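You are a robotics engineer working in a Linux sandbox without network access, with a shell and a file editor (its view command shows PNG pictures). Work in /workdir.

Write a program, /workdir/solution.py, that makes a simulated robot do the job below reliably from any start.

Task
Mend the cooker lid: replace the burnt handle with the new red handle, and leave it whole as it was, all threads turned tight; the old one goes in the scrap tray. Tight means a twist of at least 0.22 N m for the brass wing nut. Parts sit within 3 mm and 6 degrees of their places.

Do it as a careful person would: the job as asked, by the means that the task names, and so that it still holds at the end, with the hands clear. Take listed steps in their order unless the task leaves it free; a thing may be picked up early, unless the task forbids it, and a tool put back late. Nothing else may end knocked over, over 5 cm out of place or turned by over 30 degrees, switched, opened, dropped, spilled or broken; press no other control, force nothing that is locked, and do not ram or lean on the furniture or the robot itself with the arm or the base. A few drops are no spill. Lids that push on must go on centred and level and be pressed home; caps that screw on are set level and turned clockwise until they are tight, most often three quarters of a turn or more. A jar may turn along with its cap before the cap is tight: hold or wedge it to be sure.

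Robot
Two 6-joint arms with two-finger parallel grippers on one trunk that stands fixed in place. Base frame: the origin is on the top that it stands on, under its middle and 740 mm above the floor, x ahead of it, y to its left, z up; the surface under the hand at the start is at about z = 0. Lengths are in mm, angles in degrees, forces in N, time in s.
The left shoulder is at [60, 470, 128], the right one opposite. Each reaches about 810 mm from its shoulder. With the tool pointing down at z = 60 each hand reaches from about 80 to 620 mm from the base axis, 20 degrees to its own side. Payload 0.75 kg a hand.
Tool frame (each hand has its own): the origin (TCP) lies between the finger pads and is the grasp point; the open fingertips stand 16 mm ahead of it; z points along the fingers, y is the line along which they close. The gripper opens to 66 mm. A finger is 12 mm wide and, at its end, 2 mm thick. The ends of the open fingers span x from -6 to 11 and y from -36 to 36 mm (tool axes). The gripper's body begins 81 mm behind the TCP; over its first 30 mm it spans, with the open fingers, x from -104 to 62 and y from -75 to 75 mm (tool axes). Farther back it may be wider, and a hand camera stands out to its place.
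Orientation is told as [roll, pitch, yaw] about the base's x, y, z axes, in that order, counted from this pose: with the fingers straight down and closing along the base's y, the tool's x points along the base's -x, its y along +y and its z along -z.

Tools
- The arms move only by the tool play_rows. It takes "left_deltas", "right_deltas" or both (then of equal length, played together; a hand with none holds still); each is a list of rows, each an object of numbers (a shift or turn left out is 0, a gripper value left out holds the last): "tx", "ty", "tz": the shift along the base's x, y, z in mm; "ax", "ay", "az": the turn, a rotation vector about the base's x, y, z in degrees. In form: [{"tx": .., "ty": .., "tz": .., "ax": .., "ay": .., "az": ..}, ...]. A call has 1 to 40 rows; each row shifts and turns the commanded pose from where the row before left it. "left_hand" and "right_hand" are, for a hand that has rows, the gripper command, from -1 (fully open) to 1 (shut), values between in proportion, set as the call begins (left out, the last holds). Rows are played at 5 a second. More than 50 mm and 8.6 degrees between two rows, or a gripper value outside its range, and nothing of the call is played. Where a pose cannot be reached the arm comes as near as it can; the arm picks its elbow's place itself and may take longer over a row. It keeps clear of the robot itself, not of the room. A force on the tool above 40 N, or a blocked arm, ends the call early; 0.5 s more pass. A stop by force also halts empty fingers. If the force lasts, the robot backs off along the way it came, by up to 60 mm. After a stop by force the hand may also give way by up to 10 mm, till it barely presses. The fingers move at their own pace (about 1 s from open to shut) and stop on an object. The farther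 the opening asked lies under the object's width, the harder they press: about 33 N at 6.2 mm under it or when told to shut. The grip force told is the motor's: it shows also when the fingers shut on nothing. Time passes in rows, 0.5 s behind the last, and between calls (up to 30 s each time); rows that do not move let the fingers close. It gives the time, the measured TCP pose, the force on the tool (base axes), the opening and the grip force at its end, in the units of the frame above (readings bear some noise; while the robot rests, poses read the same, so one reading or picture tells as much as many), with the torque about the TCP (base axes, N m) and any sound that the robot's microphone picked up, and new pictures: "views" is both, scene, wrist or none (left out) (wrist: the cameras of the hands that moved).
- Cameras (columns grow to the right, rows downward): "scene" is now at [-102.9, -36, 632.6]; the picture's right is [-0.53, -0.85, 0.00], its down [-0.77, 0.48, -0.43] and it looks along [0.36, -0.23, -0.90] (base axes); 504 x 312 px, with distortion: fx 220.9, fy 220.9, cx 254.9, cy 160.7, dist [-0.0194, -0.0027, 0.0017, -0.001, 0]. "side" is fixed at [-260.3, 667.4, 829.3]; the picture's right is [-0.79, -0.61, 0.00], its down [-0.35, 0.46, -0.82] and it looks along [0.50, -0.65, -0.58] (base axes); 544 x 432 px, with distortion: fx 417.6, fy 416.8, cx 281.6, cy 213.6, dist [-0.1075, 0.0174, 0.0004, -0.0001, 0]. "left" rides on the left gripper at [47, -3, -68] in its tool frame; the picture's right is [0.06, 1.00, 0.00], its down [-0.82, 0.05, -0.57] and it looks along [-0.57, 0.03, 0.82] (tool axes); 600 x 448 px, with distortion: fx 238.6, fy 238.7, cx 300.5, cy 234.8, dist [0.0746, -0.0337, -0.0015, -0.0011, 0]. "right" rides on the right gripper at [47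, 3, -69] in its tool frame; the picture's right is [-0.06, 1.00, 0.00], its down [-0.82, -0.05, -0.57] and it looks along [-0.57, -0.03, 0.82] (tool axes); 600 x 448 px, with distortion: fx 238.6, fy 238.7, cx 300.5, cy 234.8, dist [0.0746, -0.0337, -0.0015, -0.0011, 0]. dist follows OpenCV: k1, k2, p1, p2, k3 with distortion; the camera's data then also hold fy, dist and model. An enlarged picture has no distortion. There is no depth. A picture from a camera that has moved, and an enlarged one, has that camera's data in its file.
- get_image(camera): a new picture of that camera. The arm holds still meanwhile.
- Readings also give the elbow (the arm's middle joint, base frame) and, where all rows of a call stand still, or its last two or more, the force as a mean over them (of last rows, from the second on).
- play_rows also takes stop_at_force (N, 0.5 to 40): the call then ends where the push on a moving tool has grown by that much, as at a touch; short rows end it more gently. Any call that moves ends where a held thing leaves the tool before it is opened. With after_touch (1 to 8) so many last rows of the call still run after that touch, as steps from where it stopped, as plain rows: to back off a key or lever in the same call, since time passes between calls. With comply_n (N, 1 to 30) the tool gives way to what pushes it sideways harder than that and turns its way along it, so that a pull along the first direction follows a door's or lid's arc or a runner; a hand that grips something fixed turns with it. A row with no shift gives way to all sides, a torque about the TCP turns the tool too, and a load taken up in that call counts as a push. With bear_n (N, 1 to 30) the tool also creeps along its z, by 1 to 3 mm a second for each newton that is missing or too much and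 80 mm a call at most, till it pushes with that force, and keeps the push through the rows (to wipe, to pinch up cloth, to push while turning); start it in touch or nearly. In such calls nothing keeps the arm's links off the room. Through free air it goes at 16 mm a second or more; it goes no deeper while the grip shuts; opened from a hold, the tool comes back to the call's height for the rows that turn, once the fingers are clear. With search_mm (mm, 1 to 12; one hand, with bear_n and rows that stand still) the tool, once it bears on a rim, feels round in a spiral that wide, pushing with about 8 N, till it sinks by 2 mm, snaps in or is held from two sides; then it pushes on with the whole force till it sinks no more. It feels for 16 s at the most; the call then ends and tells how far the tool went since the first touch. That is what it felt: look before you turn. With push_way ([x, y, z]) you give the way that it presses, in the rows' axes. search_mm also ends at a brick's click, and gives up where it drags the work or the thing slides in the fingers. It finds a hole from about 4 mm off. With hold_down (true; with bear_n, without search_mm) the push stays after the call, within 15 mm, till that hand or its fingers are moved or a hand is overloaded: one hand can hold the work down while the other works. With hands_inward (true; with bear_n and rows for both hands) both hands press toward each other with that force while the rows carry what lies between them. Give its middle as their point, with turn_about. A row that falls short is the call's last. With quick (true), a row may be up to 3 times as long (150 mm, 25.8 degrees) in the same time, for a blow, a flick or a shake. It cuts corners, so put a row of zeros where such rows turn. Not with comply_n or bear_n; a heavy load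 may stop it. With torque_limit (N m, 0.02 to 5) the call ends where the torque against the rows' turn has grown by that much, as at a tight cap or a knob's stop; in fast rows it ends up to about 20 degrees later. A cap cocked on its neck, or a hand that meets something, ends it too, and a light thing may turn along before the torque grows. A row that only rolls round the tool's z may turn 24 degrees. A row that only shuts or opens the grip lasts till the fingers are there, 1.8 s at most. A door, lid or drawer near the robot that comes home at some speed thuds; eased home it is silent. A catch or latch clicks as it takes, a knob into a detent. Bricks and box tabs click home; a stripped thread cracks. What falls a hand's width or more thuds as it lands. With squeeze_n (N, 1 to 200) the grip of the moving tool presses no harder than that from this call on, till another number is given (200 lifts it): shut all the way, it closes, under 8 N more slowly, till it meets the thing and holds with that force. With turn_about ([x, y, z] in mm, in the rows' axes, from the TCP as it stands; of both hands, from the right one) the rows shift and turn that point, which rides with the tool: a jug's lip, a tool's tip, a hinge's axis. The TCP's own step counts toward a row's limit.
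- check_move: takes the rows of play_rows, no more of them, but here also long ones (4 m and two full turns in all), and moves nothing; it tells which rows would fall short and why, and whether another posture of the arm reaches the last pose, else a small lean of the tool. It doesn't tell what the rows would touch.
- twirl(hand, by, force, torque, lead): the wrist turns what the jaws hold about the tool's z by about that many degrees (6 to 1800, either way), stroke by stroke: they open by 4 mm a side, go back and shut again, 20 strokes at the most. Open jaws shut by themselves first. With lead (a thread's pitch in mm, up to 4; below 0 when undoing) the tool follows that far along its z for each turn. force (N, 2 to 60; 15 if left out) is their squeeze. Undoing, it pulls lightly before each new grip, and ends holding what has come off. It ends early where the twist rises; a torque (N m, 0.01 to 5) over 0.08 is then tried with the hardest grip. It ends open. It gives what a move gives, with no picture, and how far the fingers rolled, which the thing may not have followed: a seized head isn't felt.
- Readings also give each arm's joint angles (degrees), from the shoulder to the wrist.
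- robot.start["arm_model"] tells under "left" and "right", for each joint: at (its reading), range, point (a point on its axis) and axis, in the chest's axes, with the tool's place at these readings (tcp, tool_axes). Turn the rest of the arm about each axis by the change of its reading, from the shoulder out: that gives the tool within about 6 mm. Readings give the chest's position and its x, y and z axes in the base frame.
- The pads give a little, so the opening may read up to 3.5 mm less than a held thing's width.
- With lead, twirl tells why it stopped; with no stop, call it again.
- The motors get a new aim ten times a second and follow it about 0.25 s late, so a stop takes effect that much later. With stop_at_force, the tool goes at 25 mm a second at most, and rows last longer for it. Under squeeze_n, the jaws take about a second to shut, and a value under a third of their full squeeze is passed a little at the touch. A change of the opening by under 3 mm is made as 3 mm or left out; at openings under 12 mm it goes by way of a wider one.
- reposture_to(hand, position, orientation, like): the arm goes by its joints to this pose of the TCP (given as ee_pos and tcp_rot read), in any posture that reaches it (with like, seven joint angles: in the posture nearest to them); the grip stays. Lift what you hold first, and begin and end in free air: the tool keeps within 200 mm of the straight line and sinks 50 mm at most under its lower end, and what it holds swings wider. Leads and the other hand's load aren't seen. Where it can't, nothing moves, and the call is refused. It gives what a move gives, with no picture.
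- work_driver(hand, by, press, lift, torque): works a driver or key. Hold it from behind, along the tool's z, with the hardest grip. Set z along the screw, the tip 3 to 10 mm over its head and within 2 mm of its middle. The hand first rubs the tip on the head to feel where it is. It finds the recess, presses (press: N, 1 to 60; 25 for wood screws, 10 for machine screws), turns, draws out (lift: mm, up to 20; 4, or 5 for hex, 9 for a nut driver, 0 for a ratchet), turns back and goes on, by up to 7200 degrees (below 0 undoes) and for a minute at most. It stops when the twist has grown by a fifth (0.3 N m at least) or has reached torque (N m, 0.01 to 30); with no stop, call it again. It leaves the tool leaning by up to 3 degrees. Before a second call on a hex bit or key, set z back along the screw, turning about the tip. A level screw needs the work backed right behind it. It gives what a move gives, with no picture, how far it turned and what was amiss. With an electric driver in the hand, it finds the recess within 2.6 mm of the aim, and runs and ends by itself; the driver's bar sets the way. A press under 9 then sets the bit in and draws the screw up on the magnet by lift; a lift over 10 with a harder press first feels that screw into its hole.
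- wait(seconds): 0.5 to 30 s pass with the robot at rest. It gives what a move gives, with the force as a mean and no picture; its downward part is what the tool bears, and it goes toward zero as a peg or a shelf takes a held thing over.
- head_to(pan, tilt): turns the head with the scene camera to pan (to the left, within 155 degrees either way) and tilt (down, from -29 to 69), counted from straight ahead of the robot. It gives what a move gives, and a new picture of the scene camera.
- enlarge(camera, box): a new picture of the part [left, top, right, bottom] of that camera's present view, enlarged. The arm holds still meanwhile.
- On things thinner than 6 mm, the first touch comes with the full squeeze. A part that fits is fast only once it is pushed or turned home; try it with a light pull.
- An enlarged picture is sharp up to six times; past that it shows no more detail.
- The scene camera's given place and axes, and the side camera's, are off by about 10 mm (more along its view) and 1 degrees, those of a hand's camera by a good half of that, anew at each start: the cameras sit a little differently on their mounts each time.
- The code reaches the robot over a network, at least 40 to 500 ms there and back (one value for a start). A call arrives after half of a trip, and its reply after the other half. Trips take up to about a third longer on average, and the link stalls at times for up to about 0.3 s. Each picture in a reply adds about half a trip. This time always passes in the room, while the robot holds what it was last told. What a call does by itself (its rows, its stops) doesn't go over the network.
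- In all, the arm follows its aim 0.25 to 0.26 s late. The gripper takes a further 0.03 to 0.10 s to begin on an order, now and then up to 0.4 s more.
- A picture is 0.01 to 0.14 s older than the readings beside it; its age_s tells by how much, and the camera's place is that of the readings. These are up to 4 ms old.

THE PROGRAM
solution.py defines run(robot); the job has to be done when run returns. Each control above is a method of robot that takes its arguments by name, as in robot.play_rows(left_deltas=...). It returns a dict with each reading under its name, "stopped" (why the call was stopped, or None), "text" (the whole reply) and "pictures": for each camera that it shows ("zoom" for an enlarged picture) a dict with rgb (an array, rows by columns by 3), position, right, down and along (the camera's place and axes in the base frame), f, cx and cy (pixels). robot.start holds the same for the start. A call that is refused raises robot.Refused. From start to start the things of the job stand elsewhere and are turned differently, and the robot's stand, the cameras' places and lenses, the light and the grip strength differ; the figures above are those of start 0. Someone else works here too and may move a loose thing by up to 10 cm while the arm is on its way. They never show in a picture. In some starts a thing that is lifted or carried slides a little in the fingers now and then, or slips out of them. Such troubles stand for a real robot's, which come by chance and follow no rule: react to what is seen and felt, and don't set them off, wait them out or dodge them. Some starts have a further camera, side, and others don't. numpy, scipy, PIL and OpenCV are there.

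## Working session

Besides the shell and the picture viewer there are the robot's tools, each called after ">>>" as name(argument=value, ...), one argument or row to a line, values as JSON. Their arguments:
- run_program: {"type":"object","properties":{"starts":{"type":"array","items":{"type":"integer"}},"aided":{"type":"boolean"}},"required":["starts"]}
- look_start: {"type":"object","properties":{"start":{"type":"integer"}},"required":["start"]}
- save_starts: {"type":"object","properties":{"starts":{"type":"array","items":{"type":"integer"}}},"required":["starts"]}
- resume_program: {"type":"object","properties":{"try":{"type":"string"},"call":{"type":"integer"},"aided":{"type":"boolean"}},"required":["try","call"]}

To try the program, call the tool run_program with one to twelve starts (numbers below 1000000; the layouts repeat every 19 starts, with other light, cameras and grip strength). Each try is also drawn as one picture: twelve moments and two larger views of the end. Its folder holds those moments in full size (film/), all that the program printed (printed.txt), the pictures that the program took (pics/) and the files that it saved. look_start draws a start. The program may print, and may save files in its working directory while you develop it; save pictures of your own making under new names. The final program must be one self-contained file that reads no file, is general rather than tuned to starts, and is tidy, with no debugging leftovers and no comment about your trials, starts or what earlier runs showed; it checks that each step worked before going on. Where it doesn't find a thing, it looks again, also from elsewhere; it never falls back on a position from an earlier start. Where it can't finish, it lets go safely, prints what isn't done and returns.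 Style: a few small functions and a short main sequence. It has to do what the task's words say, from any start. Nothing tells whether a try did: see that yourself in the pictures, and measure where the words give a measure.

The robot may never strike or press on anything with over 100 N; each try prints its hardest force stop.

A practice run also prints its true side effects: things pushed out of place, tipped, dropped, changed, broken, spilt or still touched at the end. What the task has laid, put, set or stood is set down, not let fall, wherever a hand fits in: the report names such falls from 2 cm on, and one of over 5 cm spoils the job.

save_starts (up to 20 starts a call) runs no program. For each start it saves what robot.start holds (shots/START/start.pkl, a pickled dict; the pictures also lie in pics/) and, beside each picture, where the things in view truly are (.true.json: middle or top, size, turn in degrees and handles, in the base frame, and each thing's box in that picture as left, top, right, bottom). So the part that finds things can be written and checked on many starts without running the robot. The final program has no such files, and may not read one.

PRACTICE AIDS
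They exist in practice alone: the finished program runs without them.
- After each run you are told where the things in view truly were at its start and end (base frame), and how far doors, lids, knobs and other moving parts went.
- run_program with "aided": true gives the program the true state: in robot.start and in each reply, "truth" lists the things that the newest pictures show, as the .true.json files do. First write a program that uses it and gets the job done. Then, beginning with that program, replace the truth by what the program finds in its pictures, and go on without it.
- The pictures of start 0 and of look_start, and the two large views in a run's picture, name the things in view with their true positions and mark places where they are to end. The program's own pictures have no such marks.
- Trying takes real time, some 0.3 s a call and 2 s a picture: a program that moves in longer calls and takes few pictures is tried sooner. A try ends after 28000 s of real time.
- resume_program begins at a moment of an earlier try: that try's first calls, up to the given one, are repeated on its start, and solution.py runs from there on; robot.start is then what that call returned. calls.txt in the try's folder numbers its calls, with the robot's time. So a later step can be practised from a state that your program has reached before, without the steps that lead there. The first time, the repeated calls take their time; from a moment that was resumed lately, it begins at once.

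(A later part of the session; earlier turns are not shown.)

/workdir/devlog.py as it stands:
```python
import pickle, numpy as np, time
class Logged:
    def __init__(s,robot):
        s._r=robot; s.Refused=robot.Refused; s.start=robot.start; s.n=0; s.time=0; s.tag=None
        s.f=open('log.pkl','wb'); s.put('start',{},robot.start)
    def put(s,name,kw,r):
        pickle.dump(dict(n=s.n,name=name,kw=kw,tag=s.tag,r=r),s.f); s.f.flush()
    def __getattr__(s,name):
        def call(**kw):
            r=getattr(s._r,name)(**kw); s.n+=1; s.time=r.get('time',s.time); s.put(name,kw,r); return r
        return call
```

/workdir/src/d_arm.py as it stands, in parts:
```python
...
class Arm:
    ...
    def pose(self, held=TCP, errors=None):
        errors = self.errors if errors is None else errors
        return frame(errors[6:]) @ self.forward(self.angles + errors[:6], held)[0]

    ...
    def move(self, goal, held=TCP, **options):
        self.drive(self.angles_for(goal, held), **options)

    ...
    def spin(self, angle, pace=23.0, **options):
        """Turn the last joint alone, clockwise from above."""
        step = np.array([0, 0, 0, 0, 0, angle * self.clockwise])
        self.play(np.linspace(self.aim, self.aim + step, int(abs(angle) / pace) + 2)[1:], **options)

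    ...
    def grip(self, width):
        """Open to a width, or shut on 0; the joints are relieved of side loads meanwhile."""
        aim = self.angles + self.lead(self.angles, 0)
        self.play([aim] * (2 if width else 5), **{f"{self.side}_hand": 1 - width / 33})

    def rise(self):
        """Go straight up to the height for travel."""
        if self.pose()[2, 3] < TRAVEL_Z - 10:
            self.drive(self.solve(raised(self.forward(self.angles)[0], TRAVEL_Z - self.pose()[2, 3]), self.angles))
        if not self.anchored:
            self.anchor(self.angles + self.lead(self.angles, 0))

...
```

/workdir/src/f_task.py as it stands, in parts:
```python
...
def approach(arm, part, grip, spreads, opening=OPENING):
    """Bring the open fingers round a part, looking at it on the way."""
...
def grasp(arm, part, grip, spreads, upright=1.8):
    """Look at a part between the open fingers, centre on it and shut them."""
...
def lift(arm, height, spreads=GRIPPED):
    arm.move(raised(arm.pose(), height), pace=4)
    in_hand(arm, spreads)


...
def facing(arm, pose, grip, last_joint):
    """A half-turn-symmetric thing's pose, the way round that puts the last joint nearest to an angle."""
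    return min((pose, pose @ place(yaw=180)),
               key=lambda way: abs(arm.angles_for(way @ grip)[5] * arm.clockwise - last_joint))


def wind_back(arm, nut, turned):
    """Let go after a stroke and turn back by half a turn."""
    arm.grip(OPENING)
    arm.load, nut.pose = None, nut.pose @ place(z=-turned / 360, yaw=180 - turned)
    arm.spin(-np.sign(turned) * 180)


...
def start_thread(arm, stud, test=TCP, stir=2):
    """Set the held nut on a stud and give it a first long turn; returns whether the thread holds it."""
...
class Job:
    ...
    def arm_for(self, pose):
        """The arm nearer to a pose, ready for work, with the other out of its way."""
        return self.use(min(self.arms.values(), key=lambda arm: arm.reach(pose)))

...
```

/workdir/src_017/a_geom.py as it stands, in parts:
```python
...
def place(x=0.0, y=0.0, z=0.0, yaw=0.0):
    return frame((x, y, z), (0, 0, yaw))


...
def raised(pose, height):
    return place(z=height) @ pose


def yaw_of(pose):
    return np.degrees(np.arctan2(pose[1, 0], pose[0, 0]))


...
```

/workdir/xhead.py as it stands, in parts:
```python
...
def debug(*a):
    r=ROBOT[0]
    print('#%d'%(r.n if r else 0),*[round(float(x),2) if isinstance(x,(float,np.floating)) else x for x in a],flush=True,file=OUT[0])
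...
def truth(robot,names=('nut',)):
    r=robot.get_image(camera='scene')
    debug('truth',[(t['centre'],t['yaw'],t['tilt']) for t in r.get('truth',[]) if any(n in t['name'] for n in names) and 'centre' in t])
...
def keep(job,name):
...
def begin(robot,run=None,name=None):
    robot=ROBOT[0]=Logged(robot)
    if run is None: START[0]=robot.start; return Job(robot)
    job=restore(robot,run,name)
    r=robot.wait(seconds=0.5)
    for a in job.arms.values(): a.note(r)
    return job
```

```bash
cd /workdir; cat runs/026_start17/printed.txt | tail -30 | cut -c1-1500; sed -n 420,470p runs/026_start17/calls.txt | cut -c1-200
```

```text
time: 1356.5
left_ee_pos: [380.3, 233.2, 51.2]
left_tcp_rot: [0.7, -0.6, -31.2]
left_wrist_force: [-0.2, 0.8, -2.2]
left_mean force: [-0.14, 0.62, -2.7]
left_torque: [-0.05, -0.09, -0.03]
left_gripper_width: 12.8
left_grasp_force: 32.8
left_joint angles: [36.8, 15.4, 0.0, 104.7, -0.8, 59.4, 6.0]
left_elbow: [169.9, 388.0, 401.0]
right_ee_pos: [299.3, -520.2, 226.7]
right_tcp_rot: [0.2, 0.7, 0.0]
right_wrist_force: [-0.2, -0.6, -0.5]
right_mean force: [0.27, 0.27, -0.15]
right_torque: [0.02, 0.02, -0.01]
right_gripper_width: 46.2
right_grasp_force: 0.1
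right_joint angles: [-11.8, -21.2, 0.0, 111.7, 0.0, 90.2, -11.9]
right_elbow: [7.9, -458.9, 429.0]
chest position: [-0.0, 0.0, 127.9]
chest axes: [[1.0, 0.0, 0.0], [0.0, 1.0, 0.0], [0.0, 0.0, 1.0]]
head pan, tilt: [-10.0, 59.9]
stops so far: 1, the hardest at 40 N
420 735.3 s play_rows
421 736.7 s wait
422 737.0 s get_image
423 737.5 s enlarge
424 739.4 s play_rows
425 740.7 s wait
426 741.9 s play_rows
427 745.4 s play_rows
428 746.8 s play_rows
429 748.0 s play_rows
430 749.3 s wait
431 749.6 s get_image
432 750.1 s enlarge
433 752.1 s play_rows
434 753.4 s wait
435 753.7 s get_image
436 754.2 s enlarge
437 755.5 s play_rows
438 756.5 s play_rows
439 757.5 s play_rows
440 758.5 s play_rows
441 760.4 s play_rows
442 762.4 s play_rows
443 763.7 s wait
444 764.0 s get_image
445 764.5 s enlarge
446 766.1 s play_rows
447 772.4 s play_rows
448 773.4 s play_rows
449 774.7 s wait
450 775.1 s get_image
451 775.5 s enlarge
452 777.1 s wait
453 777.4 s get_image
454 777.9 s enlarge
455 779.5 s play_rows
456 780.5 s play_rows
457 781.8 s play_rows
458 782.8 s play_rows
459 783.8 s play_rows
460 784.8 s play_rows
461 785.9 s play_rows
462 786.9 s play_rows
463 787.9 s play_rows
464 788.9 s play_rows
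465 789.9 s play_rows
466 791.0 s play_rows
467 792.0 s play_rows
468 800.8 s play_rows
469 802.1 s play_rows
470 803.1 s play_rows
```

```bash
cd /workdir; cat > solution.py <<'EOF'
exec(open('/workdir/xhead.py').read())
def extra(arm): return [l for l in arm.reply['text'].split('\n') if not l.startswith(('left_','right_','chest','head','time'))]
def run(robot):
    job=begin(robot,'025_start17','H'); robot=job.robot
    nut=job.nuts[0]; stud=job.lid.pose
    arm=job.arm_for(stud)
    nut.pose=facing(arm,place(*nut.pose[:2,3],BOARD_TOP,yaw_of(nut.pose)),HUB_GRIP,0)
    approach(arm,nut,HUB_GRIP,LYING,25); grasp(arm,nut,HUB_GRIP,LYING,0.6); lift(arm,20,BY_HUB)
    t=start_thread(arm,stud,TCP,0); debug('RESULT',t); truth(robot)
    arm.grip(OPENING); arm.load=None
    nut.pose=facing(arm,nut.pose@place(z=-1,yaw=20-t),NUT_GRIP,-90)
    arm.move(raised(arm.pose(),3))
    arm.move(nut.pose@NUT_GRIP)
    for k in range(16):
        grasp(arm,nut,NUT_GRIP,ON_STUD)
        if k==9: keep(job,'T')
        turned=90-arm.angles[5]*arm.clockwise
        a0=arm.angles[5]
        arm.spin(turned,torque_limit=0.15)
        debug('stroke',k,turned,arm.angles[5]-a0,arm.reply['left_torque'],arm.reply['left_wrist_force'],arm.width,extra(arm)); truth(robot)
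        if arm.reply['stopped']: break
        wind_back(arm,nut,turned)
    for k in range(40):
        if arm.angles[5]*arm.clockwise>168: break
        arm.spin(4)
        debug('step',k,arm.aim[5],arm.angles[5],arm.reply['left_torque'],arm.reply['left_wrist_force'],arm.width,extra(arm)); truth(robot)
    arm.grip(OPENING); arm.rise()
    print(arm.reply['text'])
EOF
```

```text
(no output)
```

>>> resume_program(
  try="025_start17",
  call=424,
  aided=true,
)

```text
start 17: the program ran to its end; ended at 1071 s after 231 calls; force stops 0; side effects: none; picture: runs/027_start17/film.png
truly, at the start (base frame, mm): red handle middle [229.0, -234.0, 8.0], turned 54.0 degrees; brass wing nut middle [300.0, 75.0, 76.0], turned -90.0 degrees; brass wing nut middle [300.0, 15.0, 76.0], turned -90.0 degrees; burnt handle middle [300.0, -2.0, 58.0], turned -90.0 degrees; scrap top [449.0, -236.0, 4.0], turned -103.0 degrees; scrap tray middle [449.0, -236.0, 15.0], turned -103.0 degrees; leaflet middle [556.0, 139.0, 133.0], turned -94.0 degrees
truly, at the end (base frame, mm): red handle middle [300.0, -1.0, 58.0], turned -90.0 degrees; brass wing nut middle [300.0, 75.0, 76.0], turned -123.0 degrees; brass wing nut middle [221.0, 220.0, 24.0], turned 36.0 degrees; burnt handle middle [450.0, -236.0, 12.0], turned -103.0 degrees; scrap top [449.0, -236.0, 4.0], turned -103.0 degrees; leaflet middle [556.0, 139.0, 133.0], turned -94.0 degrees; scrap tray middle [449.0, -236.0, 15.0], turned -103.0 degrees
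time: 1070.5
left_ee_pos: [303.6, 77.2, 134.5]
left_tcp_rot: [-0.9, -0.8, -141.9]
left_wrist_force: [1.9, -4.1, 1.4]
left_torque: [0.07, 0.04, 0.0]
left_gripper_width: 45.9
left_grasp_force: 0.0
left_joint angles: [57.8, 22.3, 0.0, 77.1, 0.9, 81.4, -84.2]
left_elbow: [150.2, 327.0, 382.9]
right_ee_pos: [299.2, -520.1, 226.8]
right_tcp_rot: [0.2, 0.7, 0.0]
right_wrist_force: [0.4, -0.8, 0.2]
right_torque: [0.0, 0.02, 0.01]
right_gripper_width: 46.2
right_grasp_force: 0.0
right_joint angles: [-11.8, -21.2, 0.0, 111.7, 0.0, 90.2, -11.9]
right_elbow: [7.9, -458.8, 429.0]
chest position: [-0.0, 0.0, 127.9]
chest axes: [[1.0, 0.0, 0.0], [0.0, 1.0, 0.0], [0.0, 0.0, 1.0]]
head pan, tilt: [-10.0, 59.9]
```

```bash
cd /workdir; cat runs/027_start17/dbg.txt | cut -c1-230 | grep -v settled
```

```text
#432 sight wing nut 0 hand moved [0.74 0.96 0.38] thing [ 0.43  1.31  0.    0.   -0.   -0.14] [[125, 158], [19, 19], [0, 0], [0, 0], [3, 6], [0, 0], [0, 0]]
#437 sight wing nut 0 hand moved [-0.18 -0.48 -0.16] thing [ 0.2  -0.71  0.   -0.   -0.   -0.22] [[123, 154], [7, 15], [0, 0], [0, 0], [6, 8], [0, 0], [0, 0]]
#443 gripped wing nut 14.1 width 12.8 [ 0.64 -0.21  1.33  0.2   0.26  0.23]
#447 in hand wing nut 0 12.8 [-1.19  0.2  -0.16  0.29 -0.16 -0.08] [[52, 59], [39, 58]]
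#453 in hand wing nut 0 12.8 [ 0.34  0.04 -0.8  -0.29  0.67  4.99] [[50, 54], [46, 54]]
#453 slid [-0.14  0.08  0.37  0.05  0.2   5.13]
#456 bearings: hand moved [-0.42 -0.36  1.45 -0.02 -0.26  0.22] [[32, 37], [0, 0], [0, 0], [0, 0], [14, 14], [0, 0], [34, 34]]
#462 on stud [ 0.09 -0.39  0.71  0.41  0.37 -0.16] [-2.9, 4.1, 3.5]
#462 stirred [ 0.09 -0.39  0.71  0.41  0.37 -0.16] [-2.9, 4.1, 3.5]
#464 turned 319.25 [ 0.36 -0.27 -0.29  0.72  0.36 41.34] [-3.8, 4.2, 3.6] [0.04, -0.09, 0.02]
#465 pulled [-0.   -0.1   0.    0.06  0.08 -0.2 ] [4.0, -7.6, -11.9]
#465 RESULT 319.25
#466 truth [([300.0, 75.0, 81.0], -46.0, 0), ([221.0, 220.0, 24.0], 36.0, 0)]
#472 sight wing nut 0 hand moved [-0.02  0.03  0.2 ] thing [  0.    -0.     0.37  -0.     0.   -19.83] [[139, 158], [46, 52], [0, 0], [0, 0], [12, 14], [0, 0], [9, 14]]
#475 gripped wing nut 71.57 width 34.5 [-0.1  -0.26 -0.6   0.08 -0.04  0.07]
#476 stroke 0 195.12 -194.74 [-0.05, -0.14, 0.07] [-1.6, 2.6, -0.1] 34.5 ["left joints allow a turn about the tool's z of: [80.0, -260.0]"]
#477 truth [([300.0, 75.0, 81.0], 120.0, 0), ([221.0, 220.0, 24.0], 36.0, 0)]
#482 sight wing nut 0 hand moved [ 0.23 -0.06 -0.14] thing [-0.   -0.    0.24  0.    0.    0.2 ] [[149, 158], [31, 39], [18, 18], [0, 0], [0, 0], [0, 0], [0, 0]]
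#485 gripped wing nut 71.27 width 34.5 [ 0.14 -0.22  1.66  0.45  0.04 -0.1 ]
#486 stroke 1 180.0 -179.69 [-0.1, -0.15, 0.07] [-2.5, 2.9, 0.6] 34.5 ["left joints allow a turn about the tool's z of: [80.0, -260.0]"]
#487 truth [([300.0, 75.0, 80.0], -60.0, 0), ([221.0, 220.0, 24.0], 36.0, 0)]
#492 sight wing nut 0 hand moved [ 0.11 -0.19 -0.06] thing [-0.    0.   -0.08  0.    0.    0.44] [[146, 158], [35, 42], [18, 18], [0, 0], [0, 0], [0, 0], [0, 0]]
#494 gripped wing nut 70.69 width 34.5 [ 0.25 -0.31 -0.63  1.35  0.69  0.05]
#495 stroke 2 180.51 -179.86 [-0.06, -0.11, 0.04] [-2.0, 2.0, -1.2] 34.5 ["left joints allow a turn about the tool's z of: [80.0, -260.0]"]
#496 truth [([300.0, 75.0, 80.0], 120.0, 0), ([221.0, 220.0, 24.0], 36.0, 0)]
#501 sight wing nut 0 hand moved [ 0.14 -0.06  0.11] thing [-0.   -0.   -0.05  0.    0.    1.04] [[147, 158], [35, 43], [18, 18], [0, 0], [1, 2], [0, 0], [0, 0]]
#503 gripped wing nut 70.14 width 34.5 [ 0.78 -0.38  0.63  1.66  1.11  0.35]
#504 stroke 3 181.18 -180.53 [-0.09, -0.1, 0.04] [-2.0, 3.0, 0.0] 34.5 ["left joints allow a turn about the tool's z of: [80.0, -260.0]"]
#505 truth [([300.0, 75.0, 79.0], -59.0, 0), ([221.0, 220.0, 24.0], 36.0, 0)]
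#510 sight wing nut 0 hand moved [-0.13  0.09  0.01] thing [-0.    0.    0.01  0.    0.    0.91] [[148, 160], [37, 44], [18, 18], [2, 4], [1, 3], [0, 0], [0, 0]]
#514 gripped wing nut 69.64 width 34.5 [ 0.36 -0.18  1.84  0.56  0.14 -0.11]
#515 stroke 4 180.68 -180.26 [-0.06, 0.07, 0.02] [-2.8, 3.0, 0.6] 34.5 ["left joints allow a turn about the tool's z of: [80.0, -260.0]"]
#516 truth [([300.0, 75.0, 79.0], 120.0, 0), ([221.0, 220.0, 24.0], 36.0, 0)]
#521 sight wing nut 0 hand moved [-0.13  0.19  0.11] thing [-0.   -0.   -0.03  0.    0.    0.83] [[147, 158], [30, 38], [18, 18], [0, 0], [0, 0], [0, 0], [0, 0]]
#524 gripped wing nut 69.11 width 34.5 [-0.27 -0.3   0.08  0.61  0.43  0.  ]
#525 stroke 5 180.9 -180.63 [0.07, -0.05, 0.06] [1.3, -2.1, 0.4] 34.5 ["left joints allow a turn about the tool's z of: [80.0, -260.0]"]
#526 truth [([300.0, 75.0, 78.0], -60.0, 0), ([221.0, 220.0, 24.0], 36.0, 0)]
#531 sight wing nut 0 hand moved [ 0.1   0.01 -0.07] thing [-0.   -0.   -0.03 -0.    0.    0.46] [[148, 158], [31, 39], [18, 18], [0, 0], [0, 0], [0, 0], [0, 0]]
#532 gripped wing nut 68.58 width 34.5 [ 0.03 -0.39  1.55  0.44  0.64 -0.53]
#533 stroke 6 179.68 -179.32 [0.24, 0.14, 0.04] [-0.6, 0.4, 0.8] 34.5 ["left joints allow a turn about the tool's z of: [80.0, -260.0]"]
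#534 truth [([300.0, 75.0, 78.0], 121.0, 0), ([221.0, 220.0, 24.0], 36.0, 0)]
#539 sight wing nut 0 hand moved [ 0.12 -0.32 -0.11] thing [-0.   -0.    0.08  0.    0.    0.13] [[152, 158], [31, 39], [18, 18], [0, 0], [0, 0], [0, 0], [0, 0]]
#541 gripped wing nut 68.16 width 34.5 [ 0.16 -0.51 -1.05  0.84  0.67 -0.29]
#542 stroke 7 180.5 -180.4 [0.04, -0.08, 0.02] [-0.4, 1.4, -0.3] 34.5 ["left joints allow a turn about the tool's z of: [80.0, -260.0]"]
#543 truth [([300.0, 75.0, 77.0], -60.0, 0), ([221.0, 220.0, 24.0], 36.0, 0)]
#548 sight wing nut 0 hand moved [-0.29  0.5   0.08] thing [-0.   -0.    0.12  0.    0.    0.45] [[154, 158], [30, 38], [18, 18], [0, 0], [0, 0], [0, 0], [0, 0]]
#553 gripped wing nut 67.78 width 34.5 [-0.33 -0.21  0.62  0.6   0.9   0.08]
#554 stroke 8 180.61 -180.38 [0.27, 0.08, 0.06] [1.3, -1.4, 0.1] 34.5 ["left joints allow a turn about the tool's z of: [80.0, -260.0]"]
#555 truth [([300.0, 75.0, 77.0], 120.0, 0), ([221.0, 220.0, 24.0], 36.0, 0)]
#560 sight wing nut 0 hand moved [ 0.23 -0.51  0.11] thing [-0.    0.   -0.05  0.   -0.    0.14] [[152, 158], [31, 39], [18, 18], [0, 0], [0, 0], [0, 0], [0, 0]]
#561 gripped wing nut 67.23 width 34.5 [ 0.51 -0.13  1.98  0.52  0.99 -0.15]
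#561 KEPT T call 561 t 985.7
#562 stroke 9 179.75 -179.54 [-0.02, -0.02, 0.04] [-0.1, -0.2, -3.5] 34.5 ["left joints allow a turn about the tool's z of: [80.0, -260.0]"]
#563 truth [([300.0, 75.0, 76.0], -59.0, 0), ([221.0, 220.0, 24.0], 36.0, 0)]
#568 sight wing nut 0 hand moved [-0.18  0.3  -0.14] thing [-0.   -0.   -0.06  0.    0.    0.71] [[156, 158], [34, 42], [18, 18], [0, 0], [2, 2], [0, 0], [0, 0]]
#570 gripped wing nut 66.67 width 34.5 [-0.36 -0.24  0.71  0.47  1.69  0.11]
#571 stopped stopped in row 5 (left hand): the torque grew by the amount asked; the commanded pose is now the measured one
#571 stroke 10 180.69 -20.64 [-0.19, -0.02, -0.2] [-0.2, 0.6, 0.1] 34.5 ["left joints allow a turn about the tool's z of: [240.0, -100.0]", 'stopped in row 5 (left hand): the torque grew by the amount asked; the commanded pose is 
#572 truth [([300.0, 75.0, 76.0], -79.0, 0), ([221.0, 220.0, 24.0], 36.0, 0)]
#573 step 0 66.06 68.35 [0.19, 0.05, 0.26] [2.1, -1.4, 1.3] 34.5 ["left joints allow a turn about the tool's z of: [240.0, -100.0]"]
#574 truth [([300.0, 75.0, 76.0], -81.0, 0), ([221.0, 220.0, 24.0], 36.0, 0)]
#575 step 1 62.06 64.45 [0.15, 0.02, 0.28] [0.8, -0.9, 1.4] 34.5 ["left joints allow a turn about the tool's z of: [230.0, -110.0]"]
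#576 truth [([300.0, 75.0, 76.0], -85.0, 0), ([221.0, 220.0, 24.0], 36.0, 0)]
#577 step 2 58.06 60.49 [0.11, 0.03, 0.34] [0.9, -3.8, 0.4] 34.5 ["left joints allow a turn about the tool's z of: [230.0, -110.0]"]
#578 truth [([300.0, 75.0, 76.0], -87.0, 0), ([221.0, 220.0, 24.0], 36.0, 0)]
#579 step 3 54.06 56.86 [0.02, 0.02, 0.38] [1.2, -1.0, 0.4] 34.3 ["left joints allow a turn about the tool's z of: [230.0, -120.0]"]
#580 truth [([300.0, 75.0, 76.0], -88.0, 0), ([221.0, 220.0, 24.0], 36.0, 0)]
#581 step 4 50.06 52.69 [0.01, 0.0, 0.26] [0.3, -0.3, 0.8] 34.3 ["left joints allow a turn about the tool's z of: [220.0, -120.0]"]
#582 truth [([300.0, 75.0, 76.0], -88.0, 0), ([221.0, 220.0, 24.0], 36.0, 0)]
#583 step 5 46.06 47.5 [-0.04, -0.05, 0.04] [-1.8, 0.0, 4.3] 33.7 ["left joints allow a turn about the tool's z of: [220.0, -120.0]"]
#584 truth [([300.0, 75.0, 76.0], -88.0, 0), ([221.0, 220.0, 24.0], 36.0, 0)]
#585 step 6 42.06 42.83 [-0.04, -0.04, -0.1] [-2.2, 2.3, 3.3] 32.6 ["left joints allow a turn about the tool's z of: [210.0, -130.0]"]
#586 truth [([300.0, 75.0, 76.0], -88.0, 0), ([221.0, 220.0, 24.0], 36.0, 0)]
#587 step 7 38.06 38.9 [-0.03, 0.1, -0.01] [-1.7, 1.1, -0.6] 12.1 ["left joints allow a turn about the tool's z of: [210.0, -130.0]"]
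#588 truth [([300.0, 75.0, 76.0], -42.0, 0), ([221.0, 220.0, 24.0], 36.0, 0)]
#589 step 8 34.06 35.67 [0.02, -0.04, 0.03] [-2.4, 2.7, 0.5] 11.9 ["left joints allow a turn about the tool's z of: [210.0, -140.0]"]
#590 truth [([300.0, 75.0, 76.0], -45.0, 0), ([221.0, 220.0, 24.0], 36.0, 0)]
#591 step 9 30.06 31.48 [-0.01, -0.04, 0.05] [-1.9, 2.6, 0.0] 11.9 ["left joints allow a turn about the tool's z of: [200.0, -140.0]"]
#592 truth [([300.0, 75.0, 76.0], -49.0, 0), ([221.0, 220.0, 24.0], 36.0, 0)]
#593 step 10 26.06 27.68 [0.02, -0.09, 0.06] [-2.6, 2.3, 0.8] 11.9 ["left joints allow a turn about the tool's z of: [200.0, -140.0]"]
#594 truth [([300.0, 75.0, 76.0], -53.0, 0), ([221.0, 220.0, 24.0], 36.0, 0)]
#595 step 11 22.06 23.58 [0.19, -0.01, 0.07] [1.2, -1.7, 4.0] 11.9 ["left joints allow a turn about the tool's z of: [190.0, -150.0]"]
#596 truth [([300.0, 75.0, 76.0], -57.0, 0), ([221.0, 220.0, 24.0], 36.0, 0)]
#597 step 12 18.06 19.39 [0.22, -0.03, 0.01] [0.7, -1.1, 2.7] 11.9 ["left joints allow a turn about the tool's z of: [190.0, -150.0]"]
#598 truth [([300.0, 75.0, 76.0], -61.0, 0), ([221.0, 220.0, 24.0], 36.0, 0)]
#599 step 13 14.06 15.42 [0.11, -0.04, 0.04] [-2.2, 2.9, 2.2] 11.9 ["left joints allow a turn about the tool's z of: [190.0, -160.0]"]
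#600 truth [([300.0, 75.0, 76.0], -65.0, 0), ([221.0, 220.0, 24.0], 36.0, 0)]
#601 step 14 10.06 11.62 [0.13, -0.07, 0.06] [-1.4, 2.0, 1.2] 11.9 ["left joints allow a turn about the tool's z of: [180.0, -160.0]"]
#602 truth [([300.0, 75.0, 76.0], -69.0, 0), ([221.0, 220.0, 24.0], 36.0, 0)]
#603 step 15 6.06 7.81 [0.15, -0.1, 0.1] [-1.0, 3.1, 0.9] 11.9 ["left joints allow a turn about the tool's z of: [180.0, -160.0]"]
#604 truth [([300.0, 75.0, 76.0], -72.0, 0), ([221.0, 220.0, 24.0], 36.0, 0)]
#605 step 16 2.06 3.84 [0.17, 0.16, 0.13] [-0.2, -0.3, 7.7] 12.1 ["left joints allow a turn about the tool's z of: [170.0, -170.0]"]
#606 truth [([300.0, 75.0, 76.0], -75.0, 0), ([221.0, 220.0, 24.0], 36.0, 0)]
#607 step 17 -1.94 -0.07 [-0.13, -0.04, 0.19] [-1.7, 3.8, 0.4] 12.1 ["left joints allow a turn about the tool's z of: [170.0, -170.0]"]
#608 truth [([300.0, 75.0, 76.0], -78.0, 0), ([221.0, 220.0, 24.0], 36.0, 0)]
#609 step 18 -5.94 -4.05 [0.06, -0.02, 0.25] [-2.0, 2.8, -0.9] 12.1 ["left joints allow a turn about the tool's z of: [170.0, -180.0]"]
#610 truth [([300.0, 75.0, 76.0], -81.0, 0), ([221.0, 220.0, 24.0], 36.0, 0)]
#611 step 19 -9.94 -7.61 [0.17, 0.1, 0.24] [0.9, 1.0, 7.0] 12.2 ["left joints allow a turn about the tool's z of: [160.0, -180.0]"]
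#612 truth [([300.0, 75.0, 76.0], -81.0, 0), ([221.0, 220.0, 24.0], 36.0, 0)]
#613 step 20 -13.94 -11.93 [0.01, -0.05, 0.21] [-2.9, 5.1, 0.6] 12.4 ["left joints allow a turn about the tool's z of: [160.0, -180.0]"]
#614 truth [([300.0, 75.0, 76.0], -81.0, 0), ([221.0, 220.0, 24.0], 36.0, 0)]
#615 step 21 -17.94 -15.87 [0.0, -0.09, 0.21] [-2.2, 2.6, 4.0] 12.6 ["left joints allow a turn about the tool's z of: [150.0, -190.0]"]
#616 truth [([300.0, 75.0, 76.0], -82.0, 0), ([221.0, 220.0, 24.0], 36.0, 0)]
#617 step 22 -21.94 -19.77 [0.12, -0.03, 0.21] [-3.7, 4.2, 7.9] 12.6 ["left joints allow a turn about the tool's z of: [150.0, -190.0]"]
#618 truth [([300.0, 75.0, 76.0], -82.0, 0), ([221.0, 220.0, 24.0], 36.0, 0)]
#619 step 23 -25.94 -24.53 [0.02, -0.02, 0.02] [-3.8, 6.1, 5.5] 12.2 ["left joints allow a turn about the tool's z of: [150.0, -200.0]"]
#620 truth [([300.0, 75.0, 76.0], -82.0, 0), ([221.0, 220.0, 24.0], 36.0, 0)]
#621 step 24 -29.94 -28.26 [0.09, 0.04, 0.0] [-2.1, 5.7, 5.8] 11.4 ["left joints allow a turn about the tool's z of: [140.0, -200.0]"]
#622 truth [([300.0, 75.0, 76.0], -82.0, 0), ([221.0, 220.0, 24.0], 36.0, 0)]
#623 step 25 -33.94 -32.37 [0.09, -0.07, 0.07] [-3.7, 8.2, 4.3] 11.1 ["left joints allow a turn about the tool's z of: [140.0, -200.0]"]
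#624 truth [([300.0, 75.0, 76.0], -82.0, 0), ([221.0, 220.0, 24.0], 36.0, 0)]
#625 step 26 -37.94 -35.89 [0.19, 0.12, 0.2] [-1.7, 5.9, 7.6] 10.9 ["left joints allow a turn about the tool's z of: [130.0, -210.0]"]
#626 truth [([300.0, 75.0, 76.0], -82.0, 0), ([221.0, 220.0, 24.0], 36.0, 0)]
#627 step 27 -41.94 -39.49 [0.27, 0.1, 0.28] [-1.6, 5.7, 6.7] 10.9 ["left joints allow a turn about the tool's z of: [130.0, -210.0]"]
#628 truth [([300.0, 75.0, 76.0], -85.0, 0), ([221.0, 220.0, 24.0], 36.0, 0)]
#629 step 28 -45.94 -43.47 [0.26, -0.07, 0.36] [-0.8, 4.9, 1.3] 10.9 ["left joints allow a turn about the tool's z of: [130.0, -220.0]"]
#630 truth [([300.0, 75.0, 76.0], -88.0, 0), ([221.0, 220.0, 24.0], 36.0, 0)]
#631 step 29 -49.94 -47.22 [0.32, -0.05, 0.38] [-0.5, 5.6, 0.5] 11.1 ["left joints allow a turn about the tool's z of: [120.0, -220.0]"]
#632 truth [([300.0, 75.0, 76.0], -92.0, 0), ([221.0, 220.0, 24.0], 36.0, 0)]
#633 step 30 -53.94 -51.06 [0.3, -0.08, 0.4] [-0.2, 4.2, 0.4] 11.1 ["left joints allow a turn about the tool's z of: [120.0, -220.0]"]
#634 truth [([300.0, 75.0, 76.0], -95.0, 0), ([221.0, 220.0, 24.0], 36.0, 0)]
#635 step 31 -57.94 -54.82 [0.14, -0.16, 0.53] [-1.8, 5.8, -0.3] 11.1 ["left joints allow a turn about the tool's z of: [110.0, -230.0]"]
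#636 truth [([300.0, 75.0, 76.0], -99.0, 0), ([221.0, 220.0, 24.0], 36.0, 0)]
#637 step 32 -61.94 -58.89 [0.33, -0.18, 0.54] [-0.9, 3.9, 0.5] 11.1 ["left joints allow a turn about the tool's z of: [110.0, -230.0]"]
#638 truth [([300.0, 75.0, 76.0], -102.0, 0), ([221.0, 220.0, 24.0], 36.0, 0)]
#639 step 33 -65.94 -62.6 [0.09, -0.26, 0.61] [-2.7, 7.1, -0.3] 11.2 ["left joints allow a turn about the tool's z of: [110.0, -240.0]"]
#640 truth [([300.0, 75.0, 76.0], -105.0, 0), ([221.0, 220.0, 24.0], 36.0, 0)]
#641 step 34 -69.94 -66.02 [0.22, -0.14, 0.66] [-1.2, 3.3, 0.4] 11.2 ["left joints allow a turn about the tool's z of: [100.0, -240.0]"]
#642 truth [([300.0, 75.0, 76.0], -109.0, 0), ([221.0, 220.0, 24.0], 36.0, 0)]
#643 step 35 -73.94 -70.13 [0.37, -0.23, 0.77] [-0.1, 3.4, 0.4] 11.2 ["left joints allow a turn about the tool's z of: [100.0, -240.0]"]
#644 truth [([300.0, 75.0, 76.0], -112.0, 0), ([221.0, 220.0, 24.0], 36.0, 0)]
#645 step 36 -77.94 -73.52 [0.23, -0.23, 0.77] [0.4, 2.2, -0.3] 11.2 ["left joints allow a turn about the tool's z of: [90.0, -250.0]"]
#646 truth [([300.0, 75.0, 76.0], -116.0, 0), ([221.0, 220.0, 24.0], 36.0, 0)]
#647 step 37 -81.94 -77.68 [-0.08, -0.28, 0.74] [-2.0, 6.3, 0.7] 12.1 ["left joints allow a turn about the tool's z of: [90.0, -250.0]"]
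#648 truth [([300.0, 75.0, 76.0], -117.0, 0), ([221.0, 220.0, 24.0], 36.0, 0)]
#649 step 38 -85.94 -81.68 [0.09, -0.26, 0.83] [1.5, 4.3, 2.8] 12.4 ["left joints allow a turn about the tool's z of: [90.0, -260.0]"]
#650 truth [([300.0, 75.0, 76.0], -120.0, 0), ([221.0, 220.0, 24.0], 36.0, 0)]
#651 step 39 -89.94 -85.68 [0.15, -0.24, 0.86] [1.3, 4.0, 2.1] 12.8 ["left joints allow a turn about the tool's z of: [80.0, -260.0]"]
#652 truth [([300.0, 75.0, 76.0], -122.0, 0), ([221.0, 220.0, 24.0], 36.0, 0)]
```

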